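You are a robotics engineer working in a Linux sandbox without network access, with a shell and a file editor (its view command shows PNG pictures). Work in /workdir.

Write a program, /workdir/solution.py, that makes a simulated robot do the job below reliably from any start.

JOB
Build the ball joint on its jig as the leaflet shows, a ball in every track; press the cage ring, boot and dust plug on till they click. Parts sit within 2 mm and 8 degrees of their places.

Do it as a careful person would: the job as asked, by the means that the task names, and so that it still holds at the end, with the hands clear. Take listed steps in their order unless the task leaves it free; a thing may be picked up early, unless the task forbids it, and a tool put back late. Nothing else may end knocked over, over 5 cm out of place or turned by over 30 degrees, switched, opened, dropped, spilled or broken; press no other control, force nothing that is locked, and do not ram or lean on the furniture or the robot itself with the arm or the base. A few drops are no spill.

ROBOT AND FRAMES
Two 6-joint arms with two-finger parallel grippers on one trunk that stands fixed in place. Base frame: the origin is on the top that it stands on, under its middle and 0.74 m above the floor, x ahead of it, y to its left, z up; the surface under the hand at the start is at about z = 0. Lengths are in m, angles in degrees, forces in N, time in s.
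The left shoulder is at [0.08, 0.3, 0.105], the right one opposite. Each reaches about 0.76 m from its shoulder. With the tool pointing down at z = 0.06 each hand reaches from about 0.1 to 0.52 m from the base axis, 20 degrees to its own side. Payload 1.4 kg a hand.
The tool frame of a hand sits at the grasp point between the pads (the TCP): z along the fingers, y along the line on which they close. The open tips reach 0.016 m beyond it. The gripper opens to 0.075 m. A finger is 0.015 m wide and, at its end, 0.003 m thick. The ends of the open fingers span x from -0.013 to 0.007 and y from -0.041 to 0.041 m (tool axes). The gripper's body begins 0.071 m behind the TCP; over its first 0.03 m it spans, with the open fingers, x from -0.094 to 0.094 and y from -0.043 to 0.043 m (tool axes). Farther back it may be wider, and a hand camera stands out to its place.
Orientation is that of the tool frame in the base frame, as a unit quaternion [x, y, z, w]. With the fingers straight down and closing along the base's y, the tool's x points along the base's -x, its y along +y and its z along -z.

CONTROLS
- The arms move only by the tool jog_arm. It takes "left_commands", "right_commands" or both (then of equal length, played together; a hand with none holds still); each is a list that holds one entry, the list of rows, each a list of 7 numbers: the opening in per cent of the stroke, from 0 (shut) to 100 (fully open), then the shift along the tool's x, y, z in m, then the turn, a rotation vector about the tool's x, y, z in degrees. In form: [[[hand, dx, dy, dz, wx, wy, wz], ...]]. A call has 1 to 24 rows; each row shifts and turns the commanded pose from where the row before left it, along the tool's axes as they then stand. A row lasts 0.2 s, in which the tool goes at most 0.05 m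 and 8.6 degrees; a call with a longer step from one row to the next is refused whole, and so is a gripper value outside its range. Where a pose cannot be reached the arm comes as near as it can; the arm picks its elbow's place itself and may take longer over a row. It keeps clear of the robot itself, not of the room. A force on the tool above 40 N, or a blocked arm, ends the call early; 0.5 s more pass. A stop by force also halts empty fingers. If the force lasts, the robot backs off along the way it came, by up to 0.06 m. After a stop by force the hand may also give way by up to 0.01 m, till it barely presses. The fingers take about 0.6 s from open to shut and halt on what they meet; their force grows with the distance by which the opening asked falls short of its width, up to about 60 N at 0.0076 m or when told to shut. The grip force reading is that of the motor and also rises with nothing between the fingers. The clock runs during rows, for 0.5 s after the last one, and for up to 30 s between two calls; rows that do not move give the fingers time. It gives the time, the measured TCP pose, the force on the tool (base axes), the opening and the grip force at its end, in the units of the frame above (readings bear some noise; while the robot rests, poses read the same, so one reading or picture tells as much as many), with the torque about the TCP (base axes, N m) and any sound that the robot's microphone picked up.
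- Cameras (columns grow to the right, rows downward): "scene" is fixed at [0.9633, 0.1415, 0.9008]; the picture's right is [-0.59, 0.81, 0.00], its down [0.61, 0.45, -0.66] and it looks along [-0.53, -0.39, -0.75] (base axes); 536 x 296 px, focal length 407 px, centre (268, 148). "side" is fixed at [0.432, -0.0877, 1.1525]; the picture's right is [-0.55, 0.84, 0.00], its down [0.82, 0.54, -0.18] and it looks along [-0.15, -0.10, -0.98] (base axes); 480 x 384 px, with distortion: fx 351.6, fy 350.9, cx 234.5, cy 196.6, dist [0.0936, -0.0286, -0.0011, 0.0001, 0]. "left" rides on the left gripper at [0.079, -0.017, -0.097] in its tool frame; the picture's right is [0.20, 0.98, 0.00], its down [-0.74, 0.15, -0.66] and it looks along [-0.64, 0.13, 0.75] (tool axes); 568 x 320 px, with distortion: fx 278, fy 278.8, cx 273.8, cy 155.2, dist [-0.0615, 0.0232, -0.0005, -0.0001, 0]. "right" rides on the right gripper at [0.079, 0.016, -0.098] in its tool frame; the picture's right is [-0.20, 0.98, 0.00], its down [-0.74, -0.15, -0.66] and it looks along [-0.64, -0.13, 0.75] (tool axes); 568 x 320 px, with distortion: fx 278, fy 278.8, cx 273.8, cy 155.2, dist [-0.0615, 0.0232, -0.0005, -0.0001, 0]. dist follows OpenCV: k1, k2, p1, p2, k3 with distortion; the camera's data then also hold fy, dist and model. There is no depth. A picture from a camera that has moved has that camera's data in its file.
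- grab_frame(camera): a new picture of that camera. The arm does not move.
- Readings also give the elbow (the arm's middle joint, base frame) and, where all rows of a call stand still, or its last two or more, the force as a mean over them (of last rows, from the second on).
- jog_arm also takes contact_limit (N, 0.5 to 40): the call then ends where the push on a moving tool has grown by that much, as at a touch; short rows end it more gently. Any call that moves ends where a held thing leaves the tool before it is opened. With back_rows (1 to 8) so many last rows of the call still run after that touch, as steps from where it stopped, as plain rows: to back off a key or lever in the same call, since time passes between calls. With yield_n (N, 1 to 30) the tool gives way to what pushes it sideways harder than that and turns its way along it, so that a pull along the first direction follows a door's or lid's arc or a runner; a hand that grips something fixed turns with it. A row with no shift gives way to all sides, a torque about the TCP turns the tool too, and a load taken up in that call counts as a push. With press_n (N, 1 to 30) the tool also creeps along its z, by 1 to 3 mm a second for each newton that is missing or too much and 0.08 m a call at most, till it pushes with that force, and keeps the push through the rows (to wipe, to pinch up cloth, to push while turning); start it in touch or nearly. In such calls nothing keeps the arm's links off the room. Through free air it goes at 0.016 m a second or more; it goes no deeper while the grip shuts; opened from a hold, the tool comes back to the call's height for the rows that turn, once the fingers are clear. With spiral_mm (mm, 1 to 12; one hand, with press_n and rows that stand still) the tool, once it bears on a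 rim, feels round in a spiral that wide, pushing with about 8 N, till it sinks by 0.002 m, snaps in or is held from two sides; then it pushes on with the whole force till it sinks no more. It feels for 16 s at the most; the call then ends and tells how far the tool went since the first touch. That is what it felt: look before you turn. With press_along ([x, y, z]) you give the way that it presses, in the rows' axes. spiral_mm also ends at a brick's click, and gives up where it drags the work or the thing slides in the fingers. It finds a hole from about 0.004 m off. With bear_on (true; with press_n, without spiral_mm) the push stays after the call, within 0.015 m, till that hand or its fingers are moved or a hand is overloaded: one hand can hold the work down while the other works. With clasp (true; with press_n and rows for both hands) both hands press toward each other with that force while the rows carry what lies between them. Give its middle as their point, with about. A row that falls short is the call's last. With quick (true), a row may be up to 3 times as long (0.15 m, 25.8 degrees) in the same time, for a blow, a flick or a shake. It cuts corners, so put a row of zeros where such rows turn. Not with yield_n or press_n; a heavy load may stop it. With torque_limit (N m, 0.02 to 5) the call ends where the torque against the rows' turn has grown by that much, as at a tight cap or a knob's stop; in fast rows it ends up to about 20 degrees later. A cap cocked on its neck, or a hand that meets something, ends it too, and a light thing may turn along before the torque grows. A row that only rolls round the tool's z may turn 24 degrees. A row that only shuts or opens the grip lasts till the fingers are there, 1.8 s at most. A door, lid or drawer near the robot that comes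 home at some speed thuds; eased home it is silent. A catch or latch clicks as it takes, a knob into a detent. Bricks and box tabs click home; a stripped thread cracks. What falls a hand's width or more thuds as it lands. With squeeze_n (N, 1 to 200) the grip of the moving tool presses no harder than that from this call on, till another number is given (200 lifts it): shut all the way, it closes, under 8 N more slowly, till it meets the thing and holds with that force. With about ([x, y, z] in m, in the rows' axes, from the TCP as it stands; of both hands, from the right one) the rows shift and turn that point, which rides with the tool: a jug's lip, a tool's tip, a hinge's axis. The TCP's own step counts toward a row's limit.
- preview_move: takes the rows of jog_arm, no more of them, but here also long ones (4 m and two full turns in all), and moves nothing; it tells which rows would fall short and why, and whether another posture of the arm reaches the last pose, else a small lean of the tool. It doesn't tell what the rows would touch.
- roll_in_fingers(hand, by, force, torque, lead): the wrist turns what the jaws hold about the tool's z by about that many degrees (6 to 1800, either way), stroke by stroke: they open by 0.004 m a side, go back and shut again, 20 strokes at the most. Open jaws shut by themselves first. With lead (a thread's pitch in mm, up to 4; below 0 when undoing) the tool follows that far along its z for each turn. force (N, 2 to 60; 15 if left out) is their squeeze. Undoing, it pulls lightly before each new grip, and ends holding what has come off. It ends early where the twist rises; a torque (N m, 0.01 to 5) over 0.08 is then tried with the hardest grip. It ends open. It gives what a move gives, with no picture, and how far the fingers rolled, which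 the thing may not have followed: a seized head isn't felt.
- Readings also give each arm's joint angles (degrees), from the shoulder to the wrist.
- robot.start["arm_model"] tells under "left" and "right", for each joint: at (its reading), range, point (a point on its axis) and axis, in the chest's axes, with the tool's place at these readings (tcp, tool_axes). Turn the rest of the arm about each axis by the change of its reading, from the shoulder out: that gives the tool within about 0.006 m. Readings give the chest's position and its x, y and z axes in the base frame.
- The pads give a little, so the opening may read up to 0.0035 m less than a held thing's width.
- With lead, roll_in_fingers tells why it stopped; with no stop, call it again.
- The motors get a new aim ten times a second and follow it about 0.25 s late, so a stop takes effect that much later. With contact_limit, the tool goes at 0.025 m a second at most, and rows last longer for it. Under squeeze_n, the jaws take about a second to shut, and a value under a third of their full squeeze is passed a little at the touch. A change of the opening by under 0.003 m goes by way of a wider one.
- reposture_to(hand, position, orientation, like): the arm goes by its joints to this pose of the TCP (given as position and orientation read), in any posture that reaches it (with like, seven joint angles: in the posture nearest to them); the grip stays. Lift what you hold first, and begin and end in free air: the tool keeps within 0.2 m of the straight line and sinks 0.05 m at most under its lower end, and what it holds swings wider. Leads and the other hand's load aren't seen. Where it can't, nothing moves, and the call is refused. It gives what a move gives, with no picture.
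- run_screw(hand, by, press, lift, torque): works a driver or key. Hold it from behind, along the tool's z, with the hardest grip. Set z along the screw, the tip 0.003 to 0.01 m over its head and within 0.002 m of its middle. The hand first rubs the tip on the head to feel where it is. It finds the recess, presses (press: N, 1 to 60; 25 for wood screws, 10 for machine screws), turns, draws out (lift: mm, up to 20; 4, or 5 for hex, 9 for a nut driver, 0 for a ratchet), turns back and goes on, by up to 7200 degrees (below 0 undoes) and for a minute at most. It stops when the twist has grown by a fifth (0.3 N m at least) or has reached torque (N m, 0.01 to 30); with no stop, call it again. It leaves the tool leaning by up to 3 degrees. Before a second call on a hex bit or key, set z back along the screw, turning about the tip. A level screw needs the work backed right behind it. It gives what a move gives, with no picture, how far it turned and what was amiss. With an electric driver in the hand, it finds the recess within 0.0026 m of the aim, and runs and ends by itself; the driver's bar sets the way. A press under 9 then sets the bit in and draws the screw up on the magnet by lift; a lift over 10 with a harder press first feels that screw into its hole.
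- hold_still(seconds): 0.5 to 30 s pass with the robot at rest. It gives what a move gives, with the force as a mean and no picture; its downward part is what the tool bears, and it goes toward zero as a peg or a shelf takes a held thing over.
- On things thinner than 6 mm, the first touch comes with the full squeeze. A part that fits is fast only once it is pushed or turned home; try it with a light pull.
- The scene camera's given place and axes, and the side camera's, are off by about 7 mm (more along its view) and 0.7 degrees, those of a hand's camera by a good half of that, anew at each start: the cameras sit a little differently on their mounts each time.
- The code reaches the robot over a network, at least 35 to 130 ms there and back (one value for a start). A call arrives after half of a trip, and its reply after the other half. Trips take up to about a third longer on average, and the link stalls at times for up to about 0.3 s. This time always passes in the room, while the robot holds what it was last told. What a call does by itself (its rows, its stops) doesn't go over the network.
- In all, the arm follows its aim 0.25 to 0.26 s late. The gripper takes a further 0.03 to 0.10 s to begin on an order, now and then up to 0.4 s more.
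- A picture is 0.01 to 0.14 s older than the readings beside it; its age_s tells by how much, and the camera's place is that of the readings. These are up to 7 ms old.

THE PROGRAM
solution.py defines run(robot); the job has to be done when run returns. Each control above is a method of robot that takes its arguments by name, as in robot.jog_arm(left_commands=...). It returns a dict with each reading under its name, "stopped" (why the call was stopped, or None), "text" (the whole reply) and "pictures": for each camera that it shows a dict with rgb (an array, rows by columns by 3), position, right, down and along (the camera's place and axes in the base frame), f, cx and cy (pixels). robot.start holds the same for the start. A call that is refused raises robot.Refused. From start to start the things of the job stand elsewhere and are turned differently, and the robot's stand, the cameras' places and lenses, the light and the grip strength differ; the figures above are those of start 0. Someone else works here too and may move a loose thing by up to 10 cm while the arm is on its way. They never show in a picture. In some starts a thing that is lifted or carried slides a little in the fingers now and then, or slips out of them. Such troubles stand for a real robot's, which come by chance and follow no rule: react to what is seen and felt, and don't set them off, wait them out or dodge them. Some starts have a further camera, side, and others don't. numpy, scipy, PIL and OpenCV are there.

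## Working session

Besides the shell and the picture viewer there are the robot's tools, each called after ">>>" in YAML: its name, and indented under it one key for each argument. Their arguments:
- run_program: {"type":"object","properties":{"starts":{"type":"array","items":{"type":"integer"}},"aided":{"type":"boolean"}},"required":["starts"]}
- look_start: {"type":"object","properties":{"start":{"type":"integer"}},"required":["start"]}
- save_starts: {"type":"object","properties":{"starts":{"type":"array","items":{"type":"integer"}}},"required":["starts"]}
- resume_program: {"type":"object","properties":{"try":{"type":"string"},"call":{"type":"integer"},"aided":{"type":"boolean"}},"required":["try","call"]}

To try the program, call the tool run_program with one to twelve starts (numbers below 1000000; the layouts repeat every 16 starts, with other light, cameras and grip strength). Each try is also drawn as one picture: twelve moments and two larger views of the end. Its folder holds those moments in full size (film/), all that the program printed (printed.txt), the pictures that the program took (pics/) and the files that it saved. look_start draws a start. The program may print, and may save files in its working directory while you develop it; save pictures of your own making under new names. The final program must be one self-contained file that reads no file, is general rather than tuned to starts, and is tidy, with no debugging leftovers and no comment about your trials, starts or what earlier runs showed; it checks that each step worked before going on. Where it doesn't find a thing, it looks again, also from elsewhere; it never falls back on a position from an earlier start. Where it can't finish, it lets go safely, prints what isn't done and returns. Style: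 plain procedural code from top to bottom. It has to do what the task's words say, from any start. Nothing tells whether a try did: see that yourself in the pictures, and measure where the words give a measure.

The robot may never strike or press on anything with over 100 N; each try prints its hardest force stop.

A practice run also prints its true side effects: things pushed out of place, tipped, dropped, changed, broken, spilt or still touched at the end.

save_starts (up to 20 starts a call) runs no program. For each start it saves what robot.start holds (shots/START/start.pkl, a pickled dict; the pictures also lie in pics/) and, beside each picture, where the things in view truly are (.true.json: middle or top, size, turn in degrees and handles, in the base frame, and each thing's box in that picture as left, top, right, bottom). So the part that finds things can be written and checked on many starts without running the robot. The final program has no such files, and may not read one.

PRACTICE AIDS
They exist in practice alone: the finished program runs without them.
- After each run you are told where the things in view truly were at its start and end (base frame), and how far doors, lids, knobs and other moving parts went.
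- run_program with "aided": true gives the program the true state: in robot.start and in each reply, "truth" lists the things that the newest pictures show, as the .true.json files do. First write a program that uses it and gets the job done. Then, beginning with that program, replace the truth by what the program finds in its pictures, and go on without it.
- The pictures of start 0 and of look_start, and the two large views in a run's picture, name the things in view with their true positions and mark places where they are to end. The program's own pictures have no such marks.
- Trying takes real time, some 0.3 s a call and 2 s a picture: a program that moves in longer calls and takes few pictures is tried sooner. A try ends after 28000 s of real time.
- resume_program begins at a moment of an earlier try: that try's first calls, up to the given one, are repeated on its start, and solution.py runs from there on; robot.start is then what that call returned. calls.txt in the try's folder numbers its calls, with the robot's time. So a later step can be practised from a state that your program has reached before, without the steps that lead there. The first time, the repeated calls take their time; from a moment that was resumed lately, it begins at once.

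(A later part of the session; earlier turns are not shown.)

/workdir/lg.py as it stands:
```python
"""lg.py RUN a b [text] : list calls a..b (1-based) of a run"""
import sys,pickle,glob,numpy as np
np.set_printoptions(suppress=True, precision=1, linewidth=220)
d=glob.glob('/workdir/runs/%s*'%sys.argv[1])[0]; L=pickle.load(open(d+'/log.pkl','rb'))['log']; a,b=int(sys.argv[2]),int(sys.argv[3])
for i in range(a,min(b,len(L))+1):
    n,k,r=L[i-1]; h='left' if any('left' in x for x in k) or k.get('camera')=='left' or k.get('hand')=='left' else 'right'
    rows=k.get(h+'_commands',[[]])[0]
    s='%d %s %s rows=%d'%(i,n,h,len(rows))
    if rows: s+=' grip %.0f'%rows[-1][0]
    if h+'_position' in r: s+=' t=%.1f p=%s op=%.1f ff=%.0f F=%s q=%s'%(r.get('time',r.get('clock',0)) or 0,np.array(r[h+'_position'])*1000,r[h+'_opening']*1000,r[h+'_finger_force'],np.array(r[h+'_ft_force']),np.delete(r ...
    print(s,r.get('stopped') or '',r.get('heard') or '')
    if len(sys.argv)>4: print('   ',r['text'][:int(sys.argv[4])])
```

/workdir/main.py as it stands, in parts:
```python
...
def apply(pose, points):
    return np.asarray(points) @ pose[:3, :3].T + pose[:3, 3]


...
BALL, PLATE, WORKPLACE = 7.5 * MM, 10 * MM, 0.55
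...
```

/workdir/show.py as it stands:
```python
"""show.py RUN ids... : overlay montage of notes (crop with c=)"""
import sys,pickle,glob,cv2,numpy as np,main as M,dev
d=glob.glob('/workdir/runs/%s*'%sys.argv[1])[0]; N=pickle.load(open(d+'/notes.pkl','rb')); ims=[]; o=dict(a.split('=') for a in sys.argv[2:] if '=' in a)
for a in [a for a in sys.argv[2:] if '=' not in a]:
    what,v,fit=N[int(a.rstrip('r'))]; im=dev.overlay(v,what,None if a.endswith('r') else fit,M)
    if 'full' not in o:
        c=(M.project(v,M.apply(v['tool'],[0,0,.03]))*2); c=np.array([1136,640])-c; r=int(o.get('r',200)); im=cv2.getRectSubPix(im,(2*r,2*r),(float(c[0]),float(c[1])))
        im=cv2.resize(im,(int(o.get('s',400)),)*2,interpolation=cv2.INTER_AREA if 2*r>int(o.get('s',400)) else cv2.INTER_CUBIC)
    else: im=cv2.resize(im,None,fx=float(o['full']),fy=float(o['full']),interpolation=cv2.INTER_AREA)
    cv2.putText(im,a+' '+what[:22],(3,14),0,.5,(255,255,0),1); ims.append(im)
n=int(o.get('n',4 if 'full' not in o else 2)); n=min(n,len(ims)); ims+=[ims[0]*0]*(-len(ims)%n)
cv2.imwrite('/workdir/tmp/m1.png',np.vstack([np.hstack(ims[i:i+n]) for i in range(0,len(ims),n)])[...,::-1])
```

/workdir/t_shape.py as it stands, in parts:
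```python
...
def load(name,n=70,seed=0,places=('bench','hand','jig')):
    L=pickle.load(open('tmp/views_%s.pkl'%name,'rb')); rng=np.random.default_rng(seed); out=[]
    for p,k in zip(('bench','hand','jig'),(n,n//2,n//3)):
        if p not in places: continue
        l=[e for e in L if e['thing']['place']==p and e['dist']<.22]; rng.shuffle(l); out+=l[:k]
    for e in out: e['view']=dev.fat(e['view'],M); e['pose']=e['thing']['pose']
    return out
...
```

```bash
cd /workdir && grep -n "SNAP 382" -A22 runs/019_start11/out.txt | cut -c1-230; echo; grep -n "SNAP 327" -A60 runs/019_start10/out.txt | cut -c1-260
```

```text
201:SNAP 382 boot clock None
202-386 #137 boot 0.70 125 [ 491.7  -108.12    2.42] y-0.0 t0.7 TRUE c [ 492. -110.   35.] d [-0.37  2.27  2.17] yaw 14.0 tilt 0
203-386 #138 observe plug409,125:0.33 ring111,643:0.04 
204-trying again: the boot is not where it was seen
205-392 #139 observe plug409,125:0.33 ring111,643:0.04 b227,205:0.08 b226,180:0.04 
206-396 #140 observe plug409,125:0.33 ring111,643:0.04 b227,205:0.08 b226,180:0.04 boot490,-106:0.28 b262,-242:0.03 b42,-204:0.02 b259,-198:0.01 
207-400 #141 boot 0.68 133 [ 491.05 -109.25    2.79] y-0.1 t0.8 TRUE c [ 492. -110.   35.] d [-1.01  1.22  2.54] yaw 14.0 tilt 0
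208-400 #142 observe plug409,125:0.33 ring111,643:0.04 b227,205:0.08 b226,180:0.04 b262,-242:0.03 b42,-204:0.02 b259,-198:0.01 
209-trying again: the boot is not where it was seen
210-405 #143 observe plug409,125:0.33 ring111,643:0.04 b227,205:0.08 b226,180:0.04 b262,-242:0.03 b42,-204:0.02 b259,-198:0.01 boot490,-107:0.24 
211-411 #144 boot 0.71 205 [ 490.08 -109.23    3.46] y0.0 t0.8 TRUE c [ 492. -110.   35.] d [-1.88  1.24  3.2 ] yaw 14.0 tilt 0
212-411 #145 observe plug409,125:0.33 ring111,643:0.04 b227,205:0.08 b226,180:0.04 b262,-242:0.03 b42,-204:0.02 b259,-198:0.01 
213-trying again: the boot is not where it was seen
214-418 #146 observe plug409,125:0.33 ring111,643:0.04 b227,205:0.08 b226,180:0.04 b262,-242:0.03 b42,-204:0.02 b259,-198:0.01 boot489,-107:0.31 
215-424 #147 boot 0.72 215 [ 490.33 -109.49    4.04] y0.1 t0.8 TRUE c [ 492. -110.   35.] d [-1.71  1.    3.79] yaw 14.0 tilt 0
216-424 #148 observe plug409,125:0.33 ring111,643:0.04 b227,205:0.08 b226,180:0.04 b262,-242:0.03 b42,-204:0.02 b259,-198:0.01 
217-trying again: the boot is not where it was seen
218-429 #149 observe plug409,125:0.33 ring111,643:0.04 b227,205:0.08 b226,180:0.04 b262,-242:0.03 b259,-198:0.01 boot490,-107:0.20 
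219-433 #150 boot 0.69 143 [ 490.07 -109.94    2.81] y-0.0 t0.9 TRUE c [ 492. -110.   35.] d [-1.97  0.58  2.56] yaw 14.0 tilt 0
220-433 #151 observe plug409,125:0.33 ring111,643:0.04 b227,205:0.08 b226,180:0.04 b262,-242:0.03 b259,-198:0.01 
221-trying again: the boot is not where it was seen
222-438 #152 observe plug409,125:0.33 ring111,643:0.04 b227,205:0.07 b226,180:0.03 b262,-242:0.03 b259,-198:0.01 
223-442 #153 observe plug409,125:0.33 ring111,643:0.04 b262,-242:0.03 b259,-198:0.01 

177:SNAP 327 ball clock None
178-331 #126 observe b330,-343:0.01 b389,-344:0.00 boot416,-155:0.34 plug220,329:0.26 b269,515:0.16 ring412,100:0.27 b48,206:0.01 b111,501:0.08 b199,490:0.10 b255,534:0.03 b218,562:0.01 
179-335 #127 observe b330,-343:0.01 b389,-344:0.00 boot416,-155:0.34 plug220,329:0.26 b269,515:0.16 ring412,100:0.27 b48,206:0.01 b111,501:0.08 b199,490:0.10 b255,534:0.03 b218,562:0.01 b242,66:0.04 b242,88:0.02 
180-339 #128 observe b330,-343:0.01 b389,-344:0.00 boot416,-155:0.34 plug220,329:0.26 b269,515:0.16 ring412,100:0.27 b48,206:0.01 b111,501:0.08 b199,490:0.10 b255,534:0.03 b218,562:0.01 b242,66:0.04 b242,88:0.02 
181-343 #129 observe b330,-343:0.01 b389,-344:0.00 boot416,-155:0.34 plug220,329:0.26 b269,515:0.16 ring412,100:0.27 b48,206:0.01 b111,501:0.08 b199,490:0.10 b255,534:0.03 b218,562:0.01 b242,66:0.04 b242,88:0.02 b308,-193:0.10 b298,-334:0.06 b312,-132:0.02 
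182-349 #130 ball -4.4 0.02 20 [272.35 494.34   7.5 ] y0.0 t0.0 TRUE c [283.  98.  36.] d [-10.65 396.34 -21.  ] yaw 6.0 tilt 34
183-349 #131 observe b330,-343:0.01 b389,-344:0.00 boot416,-155:0.34 plug220,329:0.26 ring412,100:0.27 b48,206:0.01 b111,501:0.08 b199,490:0.00 b218,562:0.01 b242,66:0.04 b242,88:0.02 b308,-193:0.10 b298,-334:0.06 b312,-132:0.02 
184-trying again: the ball is not where it was seen
185-354 #132 observe b330,-343:0.01 b389,-344:0.00 boot416,-155:0.34 ring412,100:0.27 b48,206:0.01 b111,501:0.08 b242,66:0.04 b242,88:0.02 b308,-193:0.10 b298,-334:0.06 b312,-132:0.02 plug216,332:0.26 
186-358 #133 observe b330,-343:0.01 b389,-344:0.00 boot416,-155:0.34 ring412,100:0.27 b111,501:0.08 b242,66:0.11 b242,88:0.05 b308,-193:0.10 b298,-334:0.06 b312,-132:0.02 plug216,332:0.26 
187-362 #134 observe b330,-343:0.01 b389,-344:0.00 boot416,-155:0.34 ring412,100:0.27 b111,501:0.08 b242,66:0.11 b308,-193:0.10 b298,-334:0.06 b312,-132:0.02 plug216,332:0.26 
188-366 #135 observe boot416,-155:0.34 ring412,100:0.27 b111,501:0.08 b242,66:0.11 b298,-334:0.06 plug216,332:0.26 b420,-338:0.08 b394,154:0.05 b405,-355:0.01 b555,-204:0.01 
189-370 #136 ball -7.0 0.14 37 [248.38  87.69  21.68] y-0.0 t0.0 TRUE c [259.  84.  36.] d [-10.62   3.69  -6.82] yaw 23.0 tilt 53
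190-370 #137 observe boot416,-155:0.34 ring412,100:0.27 b111,501:0.08 b298,-334:0.06 plug216,332:0.26 b420,-338:0.08 b394,154:0.05 b405,-355:0.01 b555,-204:0.01 
191-trying again: the ball is not where it was seen
192-376 #138 observe boot416,-155:0.34 ring412,100:0.27 b111,501:0.08 b298,-334:0.06 plug216,332:0.26 b420,-338:0.08 b394,154:0.05 b405,-355:0.01 b555,-204:0.01 
193-380 #139 observe boot416,-155:0.34 ring412,100:0.27 b111,501:0.08 b298,-334:0.06 plug216,332:0.26 b420,-338:0.08 b394,154:0.05 b405,-355:0.01 b555,-204:0.01 b398,23:0.02 
194-384 #140 observe boot416,-155:0.34 ring412,100:0.27 b111,501:0.08 b298,-334:0.06 plug216,332:0.26 b420,-338:0.08 b394,154:0.05 b405,-355:0.01 b555,-204:0.01 
195-388 #141 observe boot416,-155:0.34 ring412,100:0.27 b111,501:0.08 b298,-334:0.06 plug216,332:0.26 b420,-338:0.08 b394,154:0.05 b405,-355:0.01 b555,-204:0.01 b310,-119:0.01 
196-392 #142 observe boot416,-155:0.34 ring412,100:0.27 b111,501:0.08 b298,-334:0.06 b420,-338:0.08 b394,154:0.05 b405,-355:0.01 b555,-204:0.01 b310,-119:0.01 plug217,333:0.27 b99,393:0.01 
197-399 #143 observe boot416,-155:0.34 ring412,100:0.27 b111,501:0.08 b298,-334:0.06 b420,-338:0.08 b394,154:0.05 b405,-355:0.01 b555,-204:0.01 plug217,333:0.27 b99,393:0.01 b236,48:0.05 
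198-403 #144 observe boot416,-155:0.34 ring412,100:0.27 b111,501:0.08 b298,-334:0.06 b420,-338:0.08 b405,-355:0.01 b555,-204:0.01 plug217,333:0.27 b99,393:0.01 b236,48:0.05 
199-407 #145 observe boot416,-155:0.34 ring412,100:0.27 b111,501:0.08 b298,-334:0.06 b420,-338:0.08 b405,-355:0.01 b555,-204:0.01 plug217,333:0.27 b99,393:0.01 b406,217:0.04 
200-413 #146 ball -4.3 0.07 21 [ 429.72 -319.81    6.56] y-0.0 t0.0 TRUE c [283.  43.  36.] d [ 146.72 -362.81  -21.94] yaw -28.0 tilt 67
201-413 #147 observe boot416,-155:0.34 ring412,100:0.27 b111,501:0.08 b298,-334:0.06 b555,-204:0.01 plug217,333:0.27 b99,393:0.01 b406,217:0.04 
202-trying again: the ball is not where it was seen
203-418 #148 observe boot416,-155:0.34 ring412,100:0.27 b111,501:0.08 b555,-204:0.01 plug217,333:0.27 b99,393:0.01 b406,217:0.04 b299,-152:0.01 
204-422 #149 observe boot416,-155:0.34 ring412,100:0.27 b111,501:0.08 b555,-204:0.01 plug217,333:0.27 b99,393:0.01 b406,217:0.04 
205-426 #150 observe boot416,-155:0.34 ring412,100:0.27 b111,501:0.08 b555,-204:0.01 plug217,333:0.27 b99,393:0.01 b406,217:0.04 
206-430 #151 observe boot416,-155:0.34 ring412,100:0.27 b111,501:0.08 b555,-204:0.01 plug217,333:0.27 b99,393:0.01 b406,217:0.04 
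207-436 #152 observe boot416,-155:0.34 ring412,100:0.27 b111,501:0.08 b555,-204:0.01 plug217,333:0.27 b99,393:0.01 b406,217:0.04 b313,-144:0.06 b314,-182:0.02 
208-440 #153 observe boot416,-155:0.34 ring412,100:0.27 b111,501:0.08 b555,-204:0.01 plug217,333:0.27 b99,393:0.01 b406,217:0.04 b313,-144:0.06 b314,-182:0.02 
209-444 #154 observe boot416,-155:0.34 ring412,100:0.27 b111,501:0.08 b555,-204:0.01 plug217,333:0.27 b99,393:0.01 b406,217:0.04 b313,-144:0.06 b314,-182:0.02 
210-448 #155 observe boot416,-155:0.34 ring412,100:0.27 b111,501:0.08 b555,-204:0.01 plug217,333:0.27 b99,393:0.01 b406,217:0.04 b313,-144:0.06 b314,-182:0.02 
211-454 #156 ball -5.2 0.17 37 [ 96.91 503.76  -2.56] y-0.0 t0.0 TRUE c [283.  98.  36.] d [-186.09  405.76  -31.06] yaw 6.0 tilt 34
212-454 #157 observe boot416,-155:0.34 ring412,100:0.27 b555,-204:0.01 plug217,333:0.27 b99,393:0.01 b406,217:0.04 b313,-144:0.06 b314,-182:0.02 
213-trying again: the ball is not where it was seen
214-460 #158 observe boot416,-155:0.34 ring412,100:0.27 b555,-204:0.01 plug217,333:0.27 b406,217:0.04 b313,-144:0.06 b314,-182:0.02 b69,495:0.09 b200,494:0.03 
215-465 #159 observe boot416,-155:0.34 ring412,100:0.27 b555,-204:0.01 plug217,333:0.27 b406,217:0.04 b313,-144:0.06 b314,-182:0.02 b69,495:0.07 b200,494:0.04 
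216-469 #160 observe boot416,-155:0.34 ring412,100:0.27 b555,-204:0.01 plug217,333:0.27 b406,217:0.04 b313,-144:0.06 b314,-182:0.02 b69,495:0.07 b200,494:0.04 
217-473 #161 observe boot416,-155:0.34 ring412,100:0.27 b555,-204:0.01 plug217,333:0.27 b406,217:0.04 b69,495:0.07 b200,494:0.04 b241,90:0.01 
218-477 #162 observe boot416,-155:0.34 ring412,100:0.27 b555,-204:0.01 plug217,333:0.27 b406,217:0.04 b69,495:0.07 b200,494:0.04 b241,90:0.01 b223,-126:0.08 b326,-171:0.01 
219-481 #163 observe boot416,-155:0.34 ring412,100:0.27 b555,-204:0.01 plug217,333:0.27 b406,217:0.04 b69,495:0.06 b241,90:0.01 b223,-126:0.08 b326,-171:0.01 b266,548:0.00 
220-486 #164 observe boot416,-155:0.34 ring412,100:0.27 b555,-204:0.01 plug217,333:0.27 b406,217:0.04 b69,495:0.06 b241,90:0.01 b223,-126:0.08 b326,-171:0.01 b266,548:0.00 
221-491 #165 observe boot416,-155:0.34 ring412,100:0.27 b555,-204:0.01 plug217,333:0.27 b69,495:0.06 b241,90:0.01 b223,-126:0.08 b326,-171:0.01 b266,548:0.00 plug220,320:0.09 b368,156:0.09 
222-495 #166 ball -5.7 0.04 37 [346.94 136.89  -7.51] y-0.0 t0.0 TRUE c [306.  84.  36.] d [ 40.94  52.89 -36.01] yaw 14.0 tilt 17
223-495 #167 observe boot416,-155:0.34 ring412,100:0.27 b555,-204:0.01 plug217,333:0.27 b69,495:0.06 b241,90:0.01 b223,-126:0.08 b326,-171:0.01 b266,548:0.00 plug220,320:0.09 
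224-trying again: the ball is not where it was seen
225-500 #168 observe boot416,-155:0.34 ring412,100:0.27 b555,-204:0.01 plug217,333:0.27 b69,495:0.06 b241,90:0.01 b223,-126:0.08 b326,-171:0.01 b266,548:0.00 plug220,320:0.09 
226-504 #169 observe boot416,-155:0.34 ring412,100:0.27 b555,-204:0.01 plug217,333:0.27 b69,495:0.06 b223,-126:0.08 b326,-171:0.01 b266,548:0.00 plug220,320:0.09 b302,-111:0.06 
227-508 #170 observe boot416,-155:0.34 ring412,100:0.27 b555,-204:0.01 plug217,333:0.27 b69,495:0.06 b223,-126:0.08 b326,-171:0.01 b266,548:0.00 plug220,320:0.09 b302,-111:0.06 
228-512 #171 observe boot416,-155:0.34 ring412,100:0.27 b555,-204:0.01 plug217,333:0.27 b69,495:0.06 b223,-126:0.08 b326,-171:0.01 b266,548:0.00 plug220,320:0.09 b302,-111:0.06 b235,90:0.06 
229-518 #172 observe boot416,-155:0.34 ring412,100:0.27 b555,-204:0.01 plug217,333:0.27 b69,495:0.06 b223,-126:0.08 b326,-171:0.01 b266,548:0.00 plug220,320:0.09 b302,-111:0.06 
230-524 #173 observe boot416,-155:0.34 ring412,100:0.27 b555,-204:0.01 plug217,333:0.27 b69,495:0.06 b223,-126:0.08 b326,-171:0.01 b266,548:0.00 plug220,320:0.09 b302,-111:0.14 b-33,-146:0.03 
231-530 #174 ball -5.7 -0.01 37 [ 278.41 -106.47    0.22] y-0.0 t0.0 TRUE c [283.  43.  36.] d [  -4.59 -149.47  -28.28] yaw -28.0 tilt 67
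232-530 #175 observe boot416,-155:0.34 ring412,100:0.27 b555,-204:0.01 plug217,333:0.27 b69,495:0.06 b326,-171:0.01 b266,548:0.00 plug220,320:0.09 b-33,-146:0.03 
233-trying again: the ball is not where it was seen
234-535 #176 observe boot416,-155:0.34 ring412,100:0.27 plug217,333:0.27 b69,495:0.06 b266,548:0.00 plug220,320:0.09 b-33,-146:0.03 
235-539 #177 observe boot416,-155:0.34 ring412,100:0.27 plug217,333:0.27 b69,495:0.06 b266,548:0.00 plug220,320:0.09 b-88,91:0.10 b-4,146:0.03 
236-545 #178 observe boot416,-155:0.34 ring412,100:0.27 plug217,333:0.27 b69,495:0.06 b266,548:0.00 plug220,320:0.09 b-88,91:0.10 b-4,146:0.03 b311,-147:0.03 b275,-341:0.03 
237-549 #179 observe boot416,-155:0.34 ring412,100:0.27 plug217,333:0.27 b69,495:0.06 b266,548:0.00 plug220,320:0.09 b-88,91:0.10 b-4,146:0.03 b311,-147:0.03 b275,-341:0.03 
```

```bash
cd /workdir && sed -n '/SNAP 2[5-9][0-9] ball/,/SNAP 327/p' runs/019_start10/out.txt | grep -v observe | cut -c1-330 | tail -48 | head -36; python3 lg.py 019_start10 276 296 | cut -c1-250
```

```text
SNAP 275 ball clock None
281 #110 ball 3.7 0.42 37 [ 472.1  -274.49   -0.82] y0.0 t0.0 TRUE c [ 481. -268.    8.] d [-8.9  -6.49 -1.32] yaw -7.0 tilt 0
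281     ball at [ 471.66 -274.25   -0.  ] foot 0 sights 3 
283 #111 ball 4.5 0.56 37 [ 472.65 -276.66    1.04] y-0.0 t0.0 TRUE c [ 481. -268.    8.] d [-8.35 -8.66  0.54] yaw -7.0 tilt 0
283     ball at [ 471.7  -275.23    1.16] foot 0 sights 3 
285 #112 ball 6.5 0.74 37 [ 474.99 -275.67   -2.64] y-0.0 t0.0 TRUE c [ 481. -268.    8.] d [-6.01 -7.67 -3.14] yaw -7.0 tilt 0
285     ball at [ 471.82 -274.92    1.05] foot 0 sights 3 
288 #113 held ball 0.00 0 [ 471.65 -275.32   13.55] y-0.2 t0.2 TRUE c [ 481. -268.   19.] d [-9.35 -7.29  2.05] yaw -7.0 tilt 2
294 #114 held ball 0.00 0 [287.93  39.32  67.58] y29.2 t0.3 TRUE c [284.  47.  69.] d [ 3.92 -7.64  6.08] yaw 22.0 tilt 4
294 #115 jig 0.70 681 [288.81  68.66   1.09] y-1.0 t0.5 
trying again: the right arm was stopped (stopped in row 4 (right hand): the held thing left the tool; the commanded pose is now the measured one)
304 #116 ball 5.1 0.49 37 [ 520.22 -246.2    -1.75] y-0.0 t0.0 TRUE c [ 521. -240.    8.] d [-0.78 -6.2  -2.25] yaw 5.0 tilt 0
304     ball at [ 520.32 -245.42    0.  ] foot 0 sights 2 
306 #117 ball 4.2 0.45 37 [ 517.71 -245.53    0.95] y-0.0 t0.0 TRUE c [ 521. -240.    8.] d [-3.29 -5.53  0.45] yaw 5.0 tilt 0
306     ball at [ 519.08 -245.13    1.13] foot 0 sights 2 
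308 #118 ball 7.6 0.52 37 [ 518.29 -244.89   -0.33] y-0.0 t0.0 TRUE c [ 521. -240.    8.] d [-2.71 -4.89 -0.83] yaw 5.0 tilt 0
308     ball at [ 518.83 -245.01    0.67] foot 0 sights 2 
312 #119 held ball 0.00 0 [ 517.65 -244.26    9.13] y0.1 t0.5 TRUE c [ 522. -239.   15.] d [-4.29 -5.26  1.63] yaw 4.0 tilt 1
319 #120 held ball 0.00 0 [287.35  41.44  69.76] y28.9 t0.2 TRUE c [284.  48.  72.] d [ 3.34 -6.59  5.26] yaw -13.0 tilt 16
319 #121 jig 0.68 674 [288.46  69.13   0.52] y-0.8 t0.4 
322 #122 held ball 0.00 0 [287.82  40.08  47.74] y29.4 t0.2 TRUE c [285.  47.  52.] d [ 2.84 -6.94  3.24] yaw -12.0 tilt 16
322 #123 jig 0.70 610 [287.29  67.43  -1.58] y-1.0 t0.3 
322  off [-0.07  0.72 49.23] 0.4 tilt 0.3 
327 #124 jig 0.66 729 [289.06  68.16   0.59] y-0.9 t0.2 
327 #125 mounted ball 0.47 12 [288.46  39.98  26.71] y29.0 t0.1 TRUE c [283.  43.  36.] d [ 5.46 -3.03 -1.79] yaw -28.0 tilt 67
327     seated [ 0.51  0.2  -1.29] -0.0 tilt 0.1 
SNAP 327 ball clock None
276 jog_arm right rows=1 grip 39 t=319.4 p=[252.   59.4  88.2] op=29.3 ff=0 F=[ 0.  -0.9 -2.1] q=[61.5 30.1 73.8 65.3 92.4 13.5]  
277 preview_move right rows=24 grip 39  
278 jog_arm right rows=2 grip 39 t=320.5 p=[251.7  58.5 114.3] op=29.3 ff=0 F=[-2.3 -4.4 -3. ] q=[61.4 30.2 67.8 71.2 92.4 13.4]  
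279 jog_arm right rows=12 grip 39 t=323.5 p=[ 471.8 -262.2  118.5] op=29.3 ff=0 F=[-12.4  -0.3  -5.5] q=[ 4.1 37.2 55.8 80.3 91.1 15.4]  
280 jog_arm right rows=3 grip 39 t=324.7 p=[ 472.3 -259.5   73.3] op=29.3 ff=0 F=[6.8 0.1 2.4] q=[ 4.7 37.3 66.  70.9 91.7 15.5]  
281 grab_frame right rows=0  
282 jog_arm right rows=3 grip 39 t=326.2 p=[ 472.4 -263.4   42. ] op=29.3 ff=0 F=[9.  0.8 2.3] q=[ 4.  37.  73.6 62.9 91.1 14.8]  
283 grab_frame right rows=0  
284 jog_arm right rows=4 grip 39 t=327.9 p=[ 471.8 -264.7   24.4] op=29.3 ff=0 F=[3.2 0.5 2.6] q=[ 3.9 37.1 77.4 58.7 91.6 15.2]  
285 grab_frame right rows=0  
286 jog_arm right rows=1 grip 0 t=329.2 p=[ 472.2 -265.2   24.2] op=11.9 ff=59 F=[2.  0.2 1.9] q=[ 3.9 37.2 77.4 58.6 91.7 15.2]  
287 jog_arm right rows=5 grip 0 t=330.8 p=[ 472.1 -265.4   36.7] op=11.9 ff=58 F=[-0.7  0.1 -2.6] q=[ 3.9 37.  74.8 61.7 91.7 15.2]  
288 grab_frame right rows=0  
289 jog_arm right rows=6 grip 0 t=332.7 p=[ 471.1 -265.6   73.8] op=11.9 ff=59 F=[-2.4  0.4 -2.7] q=[ 3.9 36.2 67.7 69.8 91.7 15.2]  
290 preview_move right rows=24 grip 0  
291 jog_arm right rows=3 grip 0 t=334.2 p=[ 471.1 -266.9  118.3] op=11.9 ff=59 F=[-12.1  -0.4  -5.1] q=[ 3.7 36.7 56.7 79.8 91.9 15.4]  
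292 jog_arm right rows=20 grip 0 t=338.8 p=[278.8  46.8 114. ] op=11.6 ff=59 F=[4.  7.1 2.8] q=[ 58.5  30.3  67.7  70.8  86.7 -19.5]  
293 jog_arm right rows=3 grip 0 t=340.0 p=[282.2  43.6  89.8] op=11.6 ff=59 F=[3.9 6.  1.5] q=[ 58.1  30.   73.7  65.4  87.3 -19.8]  
294 grab_frame right rows=0  
295 jog_arm right rows=2 grip 0 t=341.3 p=[283.8  46.8  93.1] op=11.6 ff=58 F=[-3.2 -5.4 -4.1] q=[ 57.8  29.8  73.1  65.1  86.5 -19.5]  
296 jog_arm right rows=5 grip 0 t=342.5 p=[281.3  43.9  85.5] op=0.0 ff=42 F=[-1.8 -2.8 -2.3] q=[ 57.9  29.6  75.3  63.9  86.6 -19.6] stopped in row 4 (right hand): the held thing left the tool; the commanded pose is now the measured one 
```

```bash
cd /workdir && python3 - <<'E'
import pickle,numpy as np
N=pickle.load(open('runs/019_start10/notes.pkl','rb'))
for i in (114,116,120,122,124,126,127,128,136):
    v=N[i][1]; print(i,v['call'],[tuple(int(x*1000) for x in t['centre']) for t in v['truth'] if 'steel' in t['name']])
E
grep SNAP runs/019_start10/out.txt | tr '\n' ' '; python3 show.py 019_start10 114r 120r 122r 124r r=220 s=330; python3 lg.py 019_start10 296 298 900 | cut -c1-1000; python3 lg.py 019_start10 320 327 | cut -c1-250
```

```text
114 294 [(259, 56, 36), (521, -240, 8), (306, 84, 36), (284, 47, 69), (283, 98, 36), (259, 84, 36)]
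116 304 [(259, 56, 36), (521, -240, 8), (306, 84, 36), (308, 85, 50), (283, 98, 36), (259, 84, 36)]
120 319 [(259, 56, 36), (284, 48, 72), (306, 84, 36), (308, 85, 50), (283, 98, 36), (259, 84, 36)]
122 322 [(259, 56, 36), (285, 47, 52), (306, 84, 36), (308, 85, 50), (283, 98, 36), (259, 84, 36)]
124 327 [(259, 56, 36), (283, 43, 36), (306, 84, 36), (308, 85, 50), (283, 98, 36), (259, 84, 36)]
126 331 [(259, 56, 36), (283, 43, 36), (306, 84, 36), (308, 85, 50), (283, 98, 36), (259, 84, 36)]
127 335 [(259, 56, 36), (283, 43, 36), (306, 84, 36), (308, 85, 50), (283, 98, 36), (259, 84, 36)]
128 339 [(259, 56, 36), (283, 43, 36), (306, 84, 36), (308, 85, 50), (283, 98, 36), (259, 84, 36)]
136 370 [(259, 56, 36), (283, 43, 36), (306, 84, 36), (308, 85, 50), (283, 98, 36), (259, 84, 36)]
SNAP 46 outer race clock None SNAP 79 ball cage clock None SNAP 121 inner race clock None SNAP 148 ball clock None SNAP 173 ball clock None SNAP 195 ball clock None SNAP 225 ball clock None SNAP 275 ball clock None SNAP 327 ball clock None 296 jog_arm right rows=5 grip 0 t=342.5 p=[281.3  43.9  85.5] op=0.0 ff=42 F=[-1.8 -2.8 -2.3] q=[ 57.9  29.6  75.3  63.9  86.6 -19.6] stopped in row 4 (right hand): the held thing left the tool; the commanded pose is now the measured one 
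    clock: 342.5
left_position: [0.1645, 0.4416, 0.1724]
left_orientation: [-0.641, 0.753, 0.098, 0.116]
left_ft_force: [0.3, -0.6, -0.3]
left_torque: [0.0, -0.02, 0.0]
left_opening: 0.0209
left_finger_force: 0.0
left_joint angles: [-52.4, -25.3, 0.0, 112.5, 77.2, 98.1, 27.3]
left_elbow: [0.0031, 0.226, 0.3439]
right_position: [0.2813, 0.0439, 0.0855]
right_orientation: [-0.625, 0.774, 0.06, 0.083]
right_ft_force: [-1.8, -2.8, -2.3]
right_torque: [0.08, 0.0, 0.0]
right_opening: 0.0
right_finger_force: 41.9
right_joint angles: [57.9, 29.6, 0.0, 75.3, 63.9, 86.6, -19.6]
right_elbow: [0.1402, -0.1729, 0.335]
right joints allow a turn about the tool's z of: [140.0, -100.0]
chest position: [-0.0002, 0.0, 0.1051]
chest axes: [[1.0, 0.0, 0.0], [0.0, 1.0, 0.0], [0.0, 0.0, 1.0]]
stopped in row 4 (right hand): the held thing left the tool; the commanded pose is now the measured one
297 jog_arm right rows=3 grip 0 t=343.7 p=[281.3  44.   85.5] op=0.0 ff=42 F=[-0.7 -2.3 -1.6] q=[ 57.9  29.6  75.3  63.9  86.6 -19.6]  
    clock: 343.7
left_position: [0.1644, 0.4416, 0.1724]
left_orientation: [-0.641, 0.753, 0.098, 0.116]
left_ft_force: [-0.3, -0.2, 0.7]
left_mean force: [0.18, 0.05, 0.12]
left_torque: [-0.01, -0.01, -0.02]
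left_opening: 0.0209
left_finger_force: 0.0
left_joint angles: [-52.4, -25.3, 0.0, 112.5, 77.2, 98.1, 27.2]
left_elbow: [0.0031, 0.226, 0.3439]
right_position: [0.2813, 0.044, 0.0855]
right_orientation: [-0.625, 0.774, 0.061, 0.083]
right_ft_force: [-0.7, -2.3, -1.6]
right_mean force: [-1.24, -1.92, -1.88]
right_torque: [0.06, -0.01, 0.03]
right_opening: 0.0
right_finger_force: 41.9
right_joint angles: [57.9, 29.6, 0.0, 75.3, 63.9, 86.6, -19.6]
right_elbow: [0.1402, -0.1729, 0.335]
right joints allow a turn about the tool's z of: [140.0, -100.0]
chest position: [-0.0002, 0.0, 0.1051]
chest axes: [[1.0, 0.0, 0.0], [0.0, 1.0, 0.0], [0.0, 0.0, 1.0]]
298 jog_arm right rows=2 grip 0 t=344.7 p=[282.3  44.6  94.2] op=0.0 ff=42 F=[-4.9 -7.8 -4.1] q=[ 57.8  29.6  73.3  65.6  86.5 -19.6]  
    clock: 344.7
left_position: [0.1644, 0.4415, 0.1724]
left_orientation: [-0.641, 0.753, 0.098, 0.116]
left_ft_force: [0.5, 0.5, -0.1]
left_torque: [-0.01, -0.01, 0.01]
left_opening: 0.0209
left_finger_force: 0.0
left_joint angles: [-52.4, -25.3, 0.0, 112.5, 77.2, 98.1, 27.2]
left_elbow: [0.0031, 0.226, 0.3439]
right_position: [0.2823, 0.0446, 0.0942]
right_orientation: [-0.625, 0.774, 0.061, 0.085]
right_ft_force: [-4.9, -7.8, -4.1]
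right_torque: [0.12, -0.08, -0.04]
right_opening: 0.0
right_finger_force: 41.8
right_joint angles: [57.8, 29.6, 0.0, 73.3, 65.6, 86.5, -19.6]
right_elbow: [0.1402, -0.1729, 0.335]
right joints allow a turn about the tool's z of: [140.0, -100.0]
chest position: [-0.0002, 0.0, 0.1051]
chest axes: [[1.0, 0.0, 0.0], [0.0, 1.0, 0.0], [0.0, 0.0, 1.0]]
320 jog_arm right rows=4 grip 0 t=374.4 p=[282.5  43.2  69.4] op=12.8 ff=59 F=[0.1 2.1 2.6] q=[ 57.8  29.6  78.9  60.1  86.5 -20. ]  
321 jog_arm right rows=2 grip 0 t=375.5 p=[280.9  45.8  69.3] op=12.8 ff=58 F=[-4.1 -7.3 -1.7] q=[ 58.   29.8  78.5  60.2  86.2 -20.3]  
322 grab_frame right rows=0  
323 jog_arm right rows=2 grip 0 t=376.7 p=[280.9  45.   69.7] op=12.8 ff=59 F=[-3.9 -6.3 -2.8] q=[ 58.2  30.2  78.   60.8  86.8 -19.8]  
324 jog_arm right rows=1 grip 0 t=377.5 p=[280.5  44.5  69.9] op=12.8 ff=59 F=[-2.  -3.9 -2. ] q=[ 58.2  30.1  78.   60.9  86.8 -19.8]  
325 jog_arm right rows=1 grip 28 t=378.5 p=[280.6  44.5  70.2] op=20.6 ff=0 F=[-3.  -4.6 -1.8] q=[ 58.2  30.1  78.   61.   87.  -19.8]  
326 jog_arm right rows=4 grip 28 t=379.9 p=[280.5  43.   87.6] op=20.6 ff=0 F=[ 0.  -1.4 -2.3] q=[ 58.2  29.9  74.2  65.2  87.1 -19.7]  
327 grab_frame right rows=0  
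```

View /workdir/tmp/m1.png

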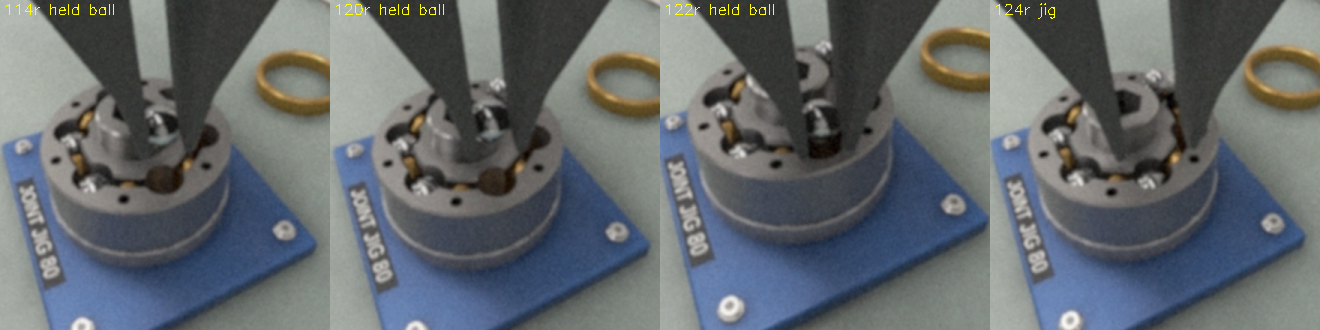

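```bash
cd /workdir && cat > t_grip.py <<'E'
import pickle,glob,sys,numpy as np,main as M,dev,cv2
from main import *
ims=[]
for d in sorted(glob.glob('runs/%s*'%sys.argv[1])):
    N=pickle.load(open(d+'/notes.pkl','rb')); row=[]; prev=-9
    for i,(w,v,f) in enumerate(N):
        if w=='held ball':
            T=[t for t in v['truth'] if 'steel' in t['name']]; c=apply(f['pose'],[0,0,BALL])
            if not T: continue
            t=min(T,key=lambda t:np.linalg.norm(t['centre']-c))
            if N[i-1][0].startswith('ball'): row.append('|')
            if np.linalg.norm((c-v['jig'][:3,3])[:2])<.04 and i+2<len(N) and not N[i+2][0].startswith('held'):
                v2=N[i+2][1]; 
            row.append('%.1f'%(v['opening']*1000))
    print(d[5:],' '.join(row))
E
python3 t_grip.py 01[89]; python3 - <<'E'
import pickle,glob,numpy as np
for d in sorted(glob.glob('/workdir/runs/01[789]*')):
    L=pickle.load(open(d+'/log.pkl','rb'))['log']
    for i,(n,k,r) in enumerate(L):
        if r.get('stopped'): print(d[14:],i+1,r['stopped'][:90])
E
```

```text
018_start0 | 13.3 13.3 13.3 | 13.3 13.3 13.3 | 13.3 13.3 13.3 | 13.0 13.0 13.0 | 12.7 12.7 12.7 | 13.0 13.0 13.0
018_start14 | 13.1 | 13.1 13.1 13.1 | 13.1 13.1 13.1 | 13.1 13.1 13.1 | 13.1 13.1 13.1 | 13.1 13.1 13.1 | 13.4 13.4 13.4
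018_start2 | 13.2 13.2 13.2 | 13.2 13.2 13.2 | 13.2 13.2 13.2 | 13.2 | 13.2 13.2 13.2 | 13.2 13.2 13.2
018_start4 | 13.2 | 13.2 13.2 13.2 | 13.2 13.2 13.2 | 12.9 12.9 12.9 | 12.9 12.9 12.9 | 13.2 13.2 13.2 | 13.2 13.2 13.2
019_start1 | 13.3 13.3 13.3 | 13.3 13.3 13.3 | 13.1 13.1 13.1 | 13.3 13.3 13.3 | 13.3 13.3 13.3 | 13.3 13.3 13.3
019_start10 | 13.3 13.3 13.3 | 13.0 13.0 13.0 | 13.0 13.0 13.0 | 13.3 13.3 13.3 | 11.9 11.6 | 12.8 12.8 12.8
019_start11 | 13.3 | 13.3 | 13.3 13.3 13.3 | 13.3 13.3 13.3 | 13.3 13.3 13.3 | 13.3 13.3 13.3 | 13.3 13.3 13.3 | 13.3 13.3 13.3
019_start2 | 13.2 | 13.2 13.2 13.2 | 13.2 13.2 13.2 | 13.2 13.2 13.2 | 13.2 13.2 13.2 | 13.2 13.2 13.2 | 13.0 13.0 13.0
019_start4 | 13.2 | 13.2 13.2 13.2 | 13.2 13.2 13.2 | 13.2 13.2 13.2 | 13.2 13.2 13.2 | 13.2 13.2 13.2 | 13.2 13.2 13.2
019_start5 | 13.3 13.3 13.3 | 13.1 13.1 13.1 | 13.1 13.1 13.1 | 13.1 13.1 13.1 | 13.1 13.1 13.1 | 13.1 13.1 13.1
019_start8 | 13.1 13.1 13.1 | 13.1 13.1 13.1 | 13.1 13.1 13.1 | 13.1 13.1 13.1 | 13.0 13.0 13.0 13.0 | 13.1 13.1 13.1
019_start9 | 13.3 13.3 13.3 | 13.3 13.3 13.3 | 13.3 13.3 13.3 | 13.0 13.0 13.0 | 13.3 13.3 13.3 | 11.9 11.5 11.5
018_start2 60 stopped in row 2 (left hand): the held thing left the tool; the commanded pose is now the 
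019_start10 296 stopped in row 4 (right hand): the held thing left the tool; the commanded pose is now the
```

```bash
cd /workdir && sed -n '/SNAP 2[0-9][0-9] ball/,/SNAP 3[0-9][0-9] cage/p' runs/019_start9/out.txt | grep -v observe | cut -c1-200 | tail -62 | grep -v "jig 0\|seated\|mounted\| off "; python3 show.py 019_start10 112 113 118 119 r=130 s=300; cp tmp/m1.png tmp/m2.png
```

```text
SNAP 218 ball clock None
223 #88 ball -5.4 0.01 25 [236.93 312.22  12.75] y0.0 t0.0 TRUE c [283. 197.  36.] d [-46.07 115.22 -15.75] yaw 25.0 tilt 50
trying again: the ball is not where it was seen
228 #90 ball 3.2 0.33 37 [444.18 236.77  10.42] y-0.0 t0.0 TRUE c [450. 237.   8.] d [-5.82 -0.23  9.92] yaw 27.0 tilt 0
228     ball at [449.85 230.94   0.  ] foot 0 sights 1 
232 #91 ball 4.5 0.42 37 [445.58 229.5    2.68] y0.0 t0.0 TRUE c [450. 237.   8.] d [-4.42 -7.5   2.18] yaw 27.0 tilt 0
232     ball at [447.62 230.45   0.  ] foot 0 sights 2 
234 #92 ball 6.3 0.53 37 [449.37 233.32  -0.19] y0.0 t0.0 TRUE c [450. 237.   8.] d [-0.63 -3.68 -0.69] yaw 27.0 tilt 0
234     ball at [447.21 231.27   1.25] foot 0 sights 2 
236 #93 ball 5.0 0.62 37 [449.84 233.48  -1.09] y-0.0 t0.0 TRUE c [450. 237.   8.] d [-0.16 -3.52 -1.59] yaw 27.0 tilt 0
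236     ball at [447.01 231.5    1.41] foot 0 sights 2 
239 #94 held ball 0.00 0 [446.25 232.67  13.  ] y-0.1 t0.7 TRUE c [450. 237.  19.] d [-3.66 -4.29  1.5 ] yaw 27.0 tilt 2
244 #95 held ball 0.00 0 [282.34 137.23  70.66] y29.9 t0.1 TRUE c [284. 139.  75.] d [-1.67 -1.75  3.16] yaw -3.0 tilt 10
248 #97 held ball 0.00 0 [282.3  138.64  48.36] y-30.0 t0.0 TRUE c [284. 140.  53.] d [-1.7  -1.37  2.86] yaw -3.0 tilt 10
SNAP 253 ball clock None
257 #101 ball -5.9 0.02 37 [440.84 236.29  -5.17] y0.0 t0.0 TRUE c [283. 197.  36.] d [157.84  39.29 -33.67] yaw 25.0 tilt 50
trying again: the ball is not where it was seen
264 #103 ball 7.3 0.57 37 [130.77  22.89  -0.63] y-0.0 t0.0 TRUE c [133.  30.   8.] d [-2.23 -7.11 -1.13] yaw -14.0 tilt 0
264     ball at [130.61  23.26  -0.  ] foot 0 sights 2 
266 #104 ball 9.3 0.70 37 [131.14  21.98   0.64] y-0.0 t0.0 TRUE c [133.  30.   8.] d [-1.86 -8.02  0.14] yaw -14.0 tilt 0
266     ball at [130.71  22.99   0.82] foot 0 sights 2 
268 #105 ball 8.6 0.61 37 [130.04  22.16   0.21] y-0.0 t0.0 TRUE c [133.  30.   8.] d [-2.96 -7.84 -0.29] yaw -14.0 tilt 0
268     ball at [130.45  22.78   0.68] foot 0 sights 2 
271 #106 held ball 0.00 0 [127.14  23.35  16.1 ] y-0.1 t0.4 TRUE c [130.  30.  23.] d [-2.84 -6.69  0.6 ] yaw -14.0 tilt 2
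277 #107 held ball 0.00 0 [307.09 179.68  70.2 ] y29.9 t0.4 TRUE c [306. 183.  79.] d [ 1.05 -3.36 -1.3 ] yaw 16.0 tilt 3
281 #109 held ball 0.00 0 [307.22 179.51  48.83] y29.6 t0.3 TRUE c [307. 183.  59.] d [ 0.18 -3.5  -2.67] yaw 15.0 tilt 3
SNAP 286 ball clock None
296 #113 ball 5.0 0.34 37 [ 178.65 -111.3     2.19] y0.0 t0.0 TRUE c [ 183. -106.    8.] d [-4.35 -5.3   1.69] yaw -1.0 tilt 0
296     ball at [ 180.27 -106.69   10.  ] foot 10 sights 2 
298 #114 ball 5.1 0.38 37 [ 180.4  -106.1     8.97] y-0.0 t0.0 TRUE c [ 183. -106.    8.] d [-2.6  -0.1   8.47] yaw -1.0 tilt 0
298     ball at [ 180.33 -106.42    9.46] foot 10 sights 2 
300 #115 ball 7.5 0.66 37 [ 179.33 -109.95    6.19] y0.0 t0.0 TRUE c [ 183. -106.    8.] d [-3.67 -3.95  5.69] yaw -1.0 tilt 0
300     ball at [ 180.43 -106.34    9.86] foot 10 sights 2 
303 #116 held ball 0.00 0 [ 180.19 -103.71   20.76] y0.8 t0.6 TRUE c [ 182. -103.   19.] d [-1.81 -0.79  9.26] yaw 0.0 tilt 2
307 #117 held ball 0.00 0 [306.95 150.33  68.23] y-29.8 t0.1 TRUE c [312. 152.  71.] d [-5.06 -1.68  4.73] yaw 29.0 tilt 2
314 #119 held ball 0.00 0 [307.05 152.12  50.3 ] y-29.8 t0.3 TRUE c [313. 153.  53.] d [-5.99 -0.86  4.8 ] yaw 29.0 tilt 3
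SNAP 319 cage ring clock None
```

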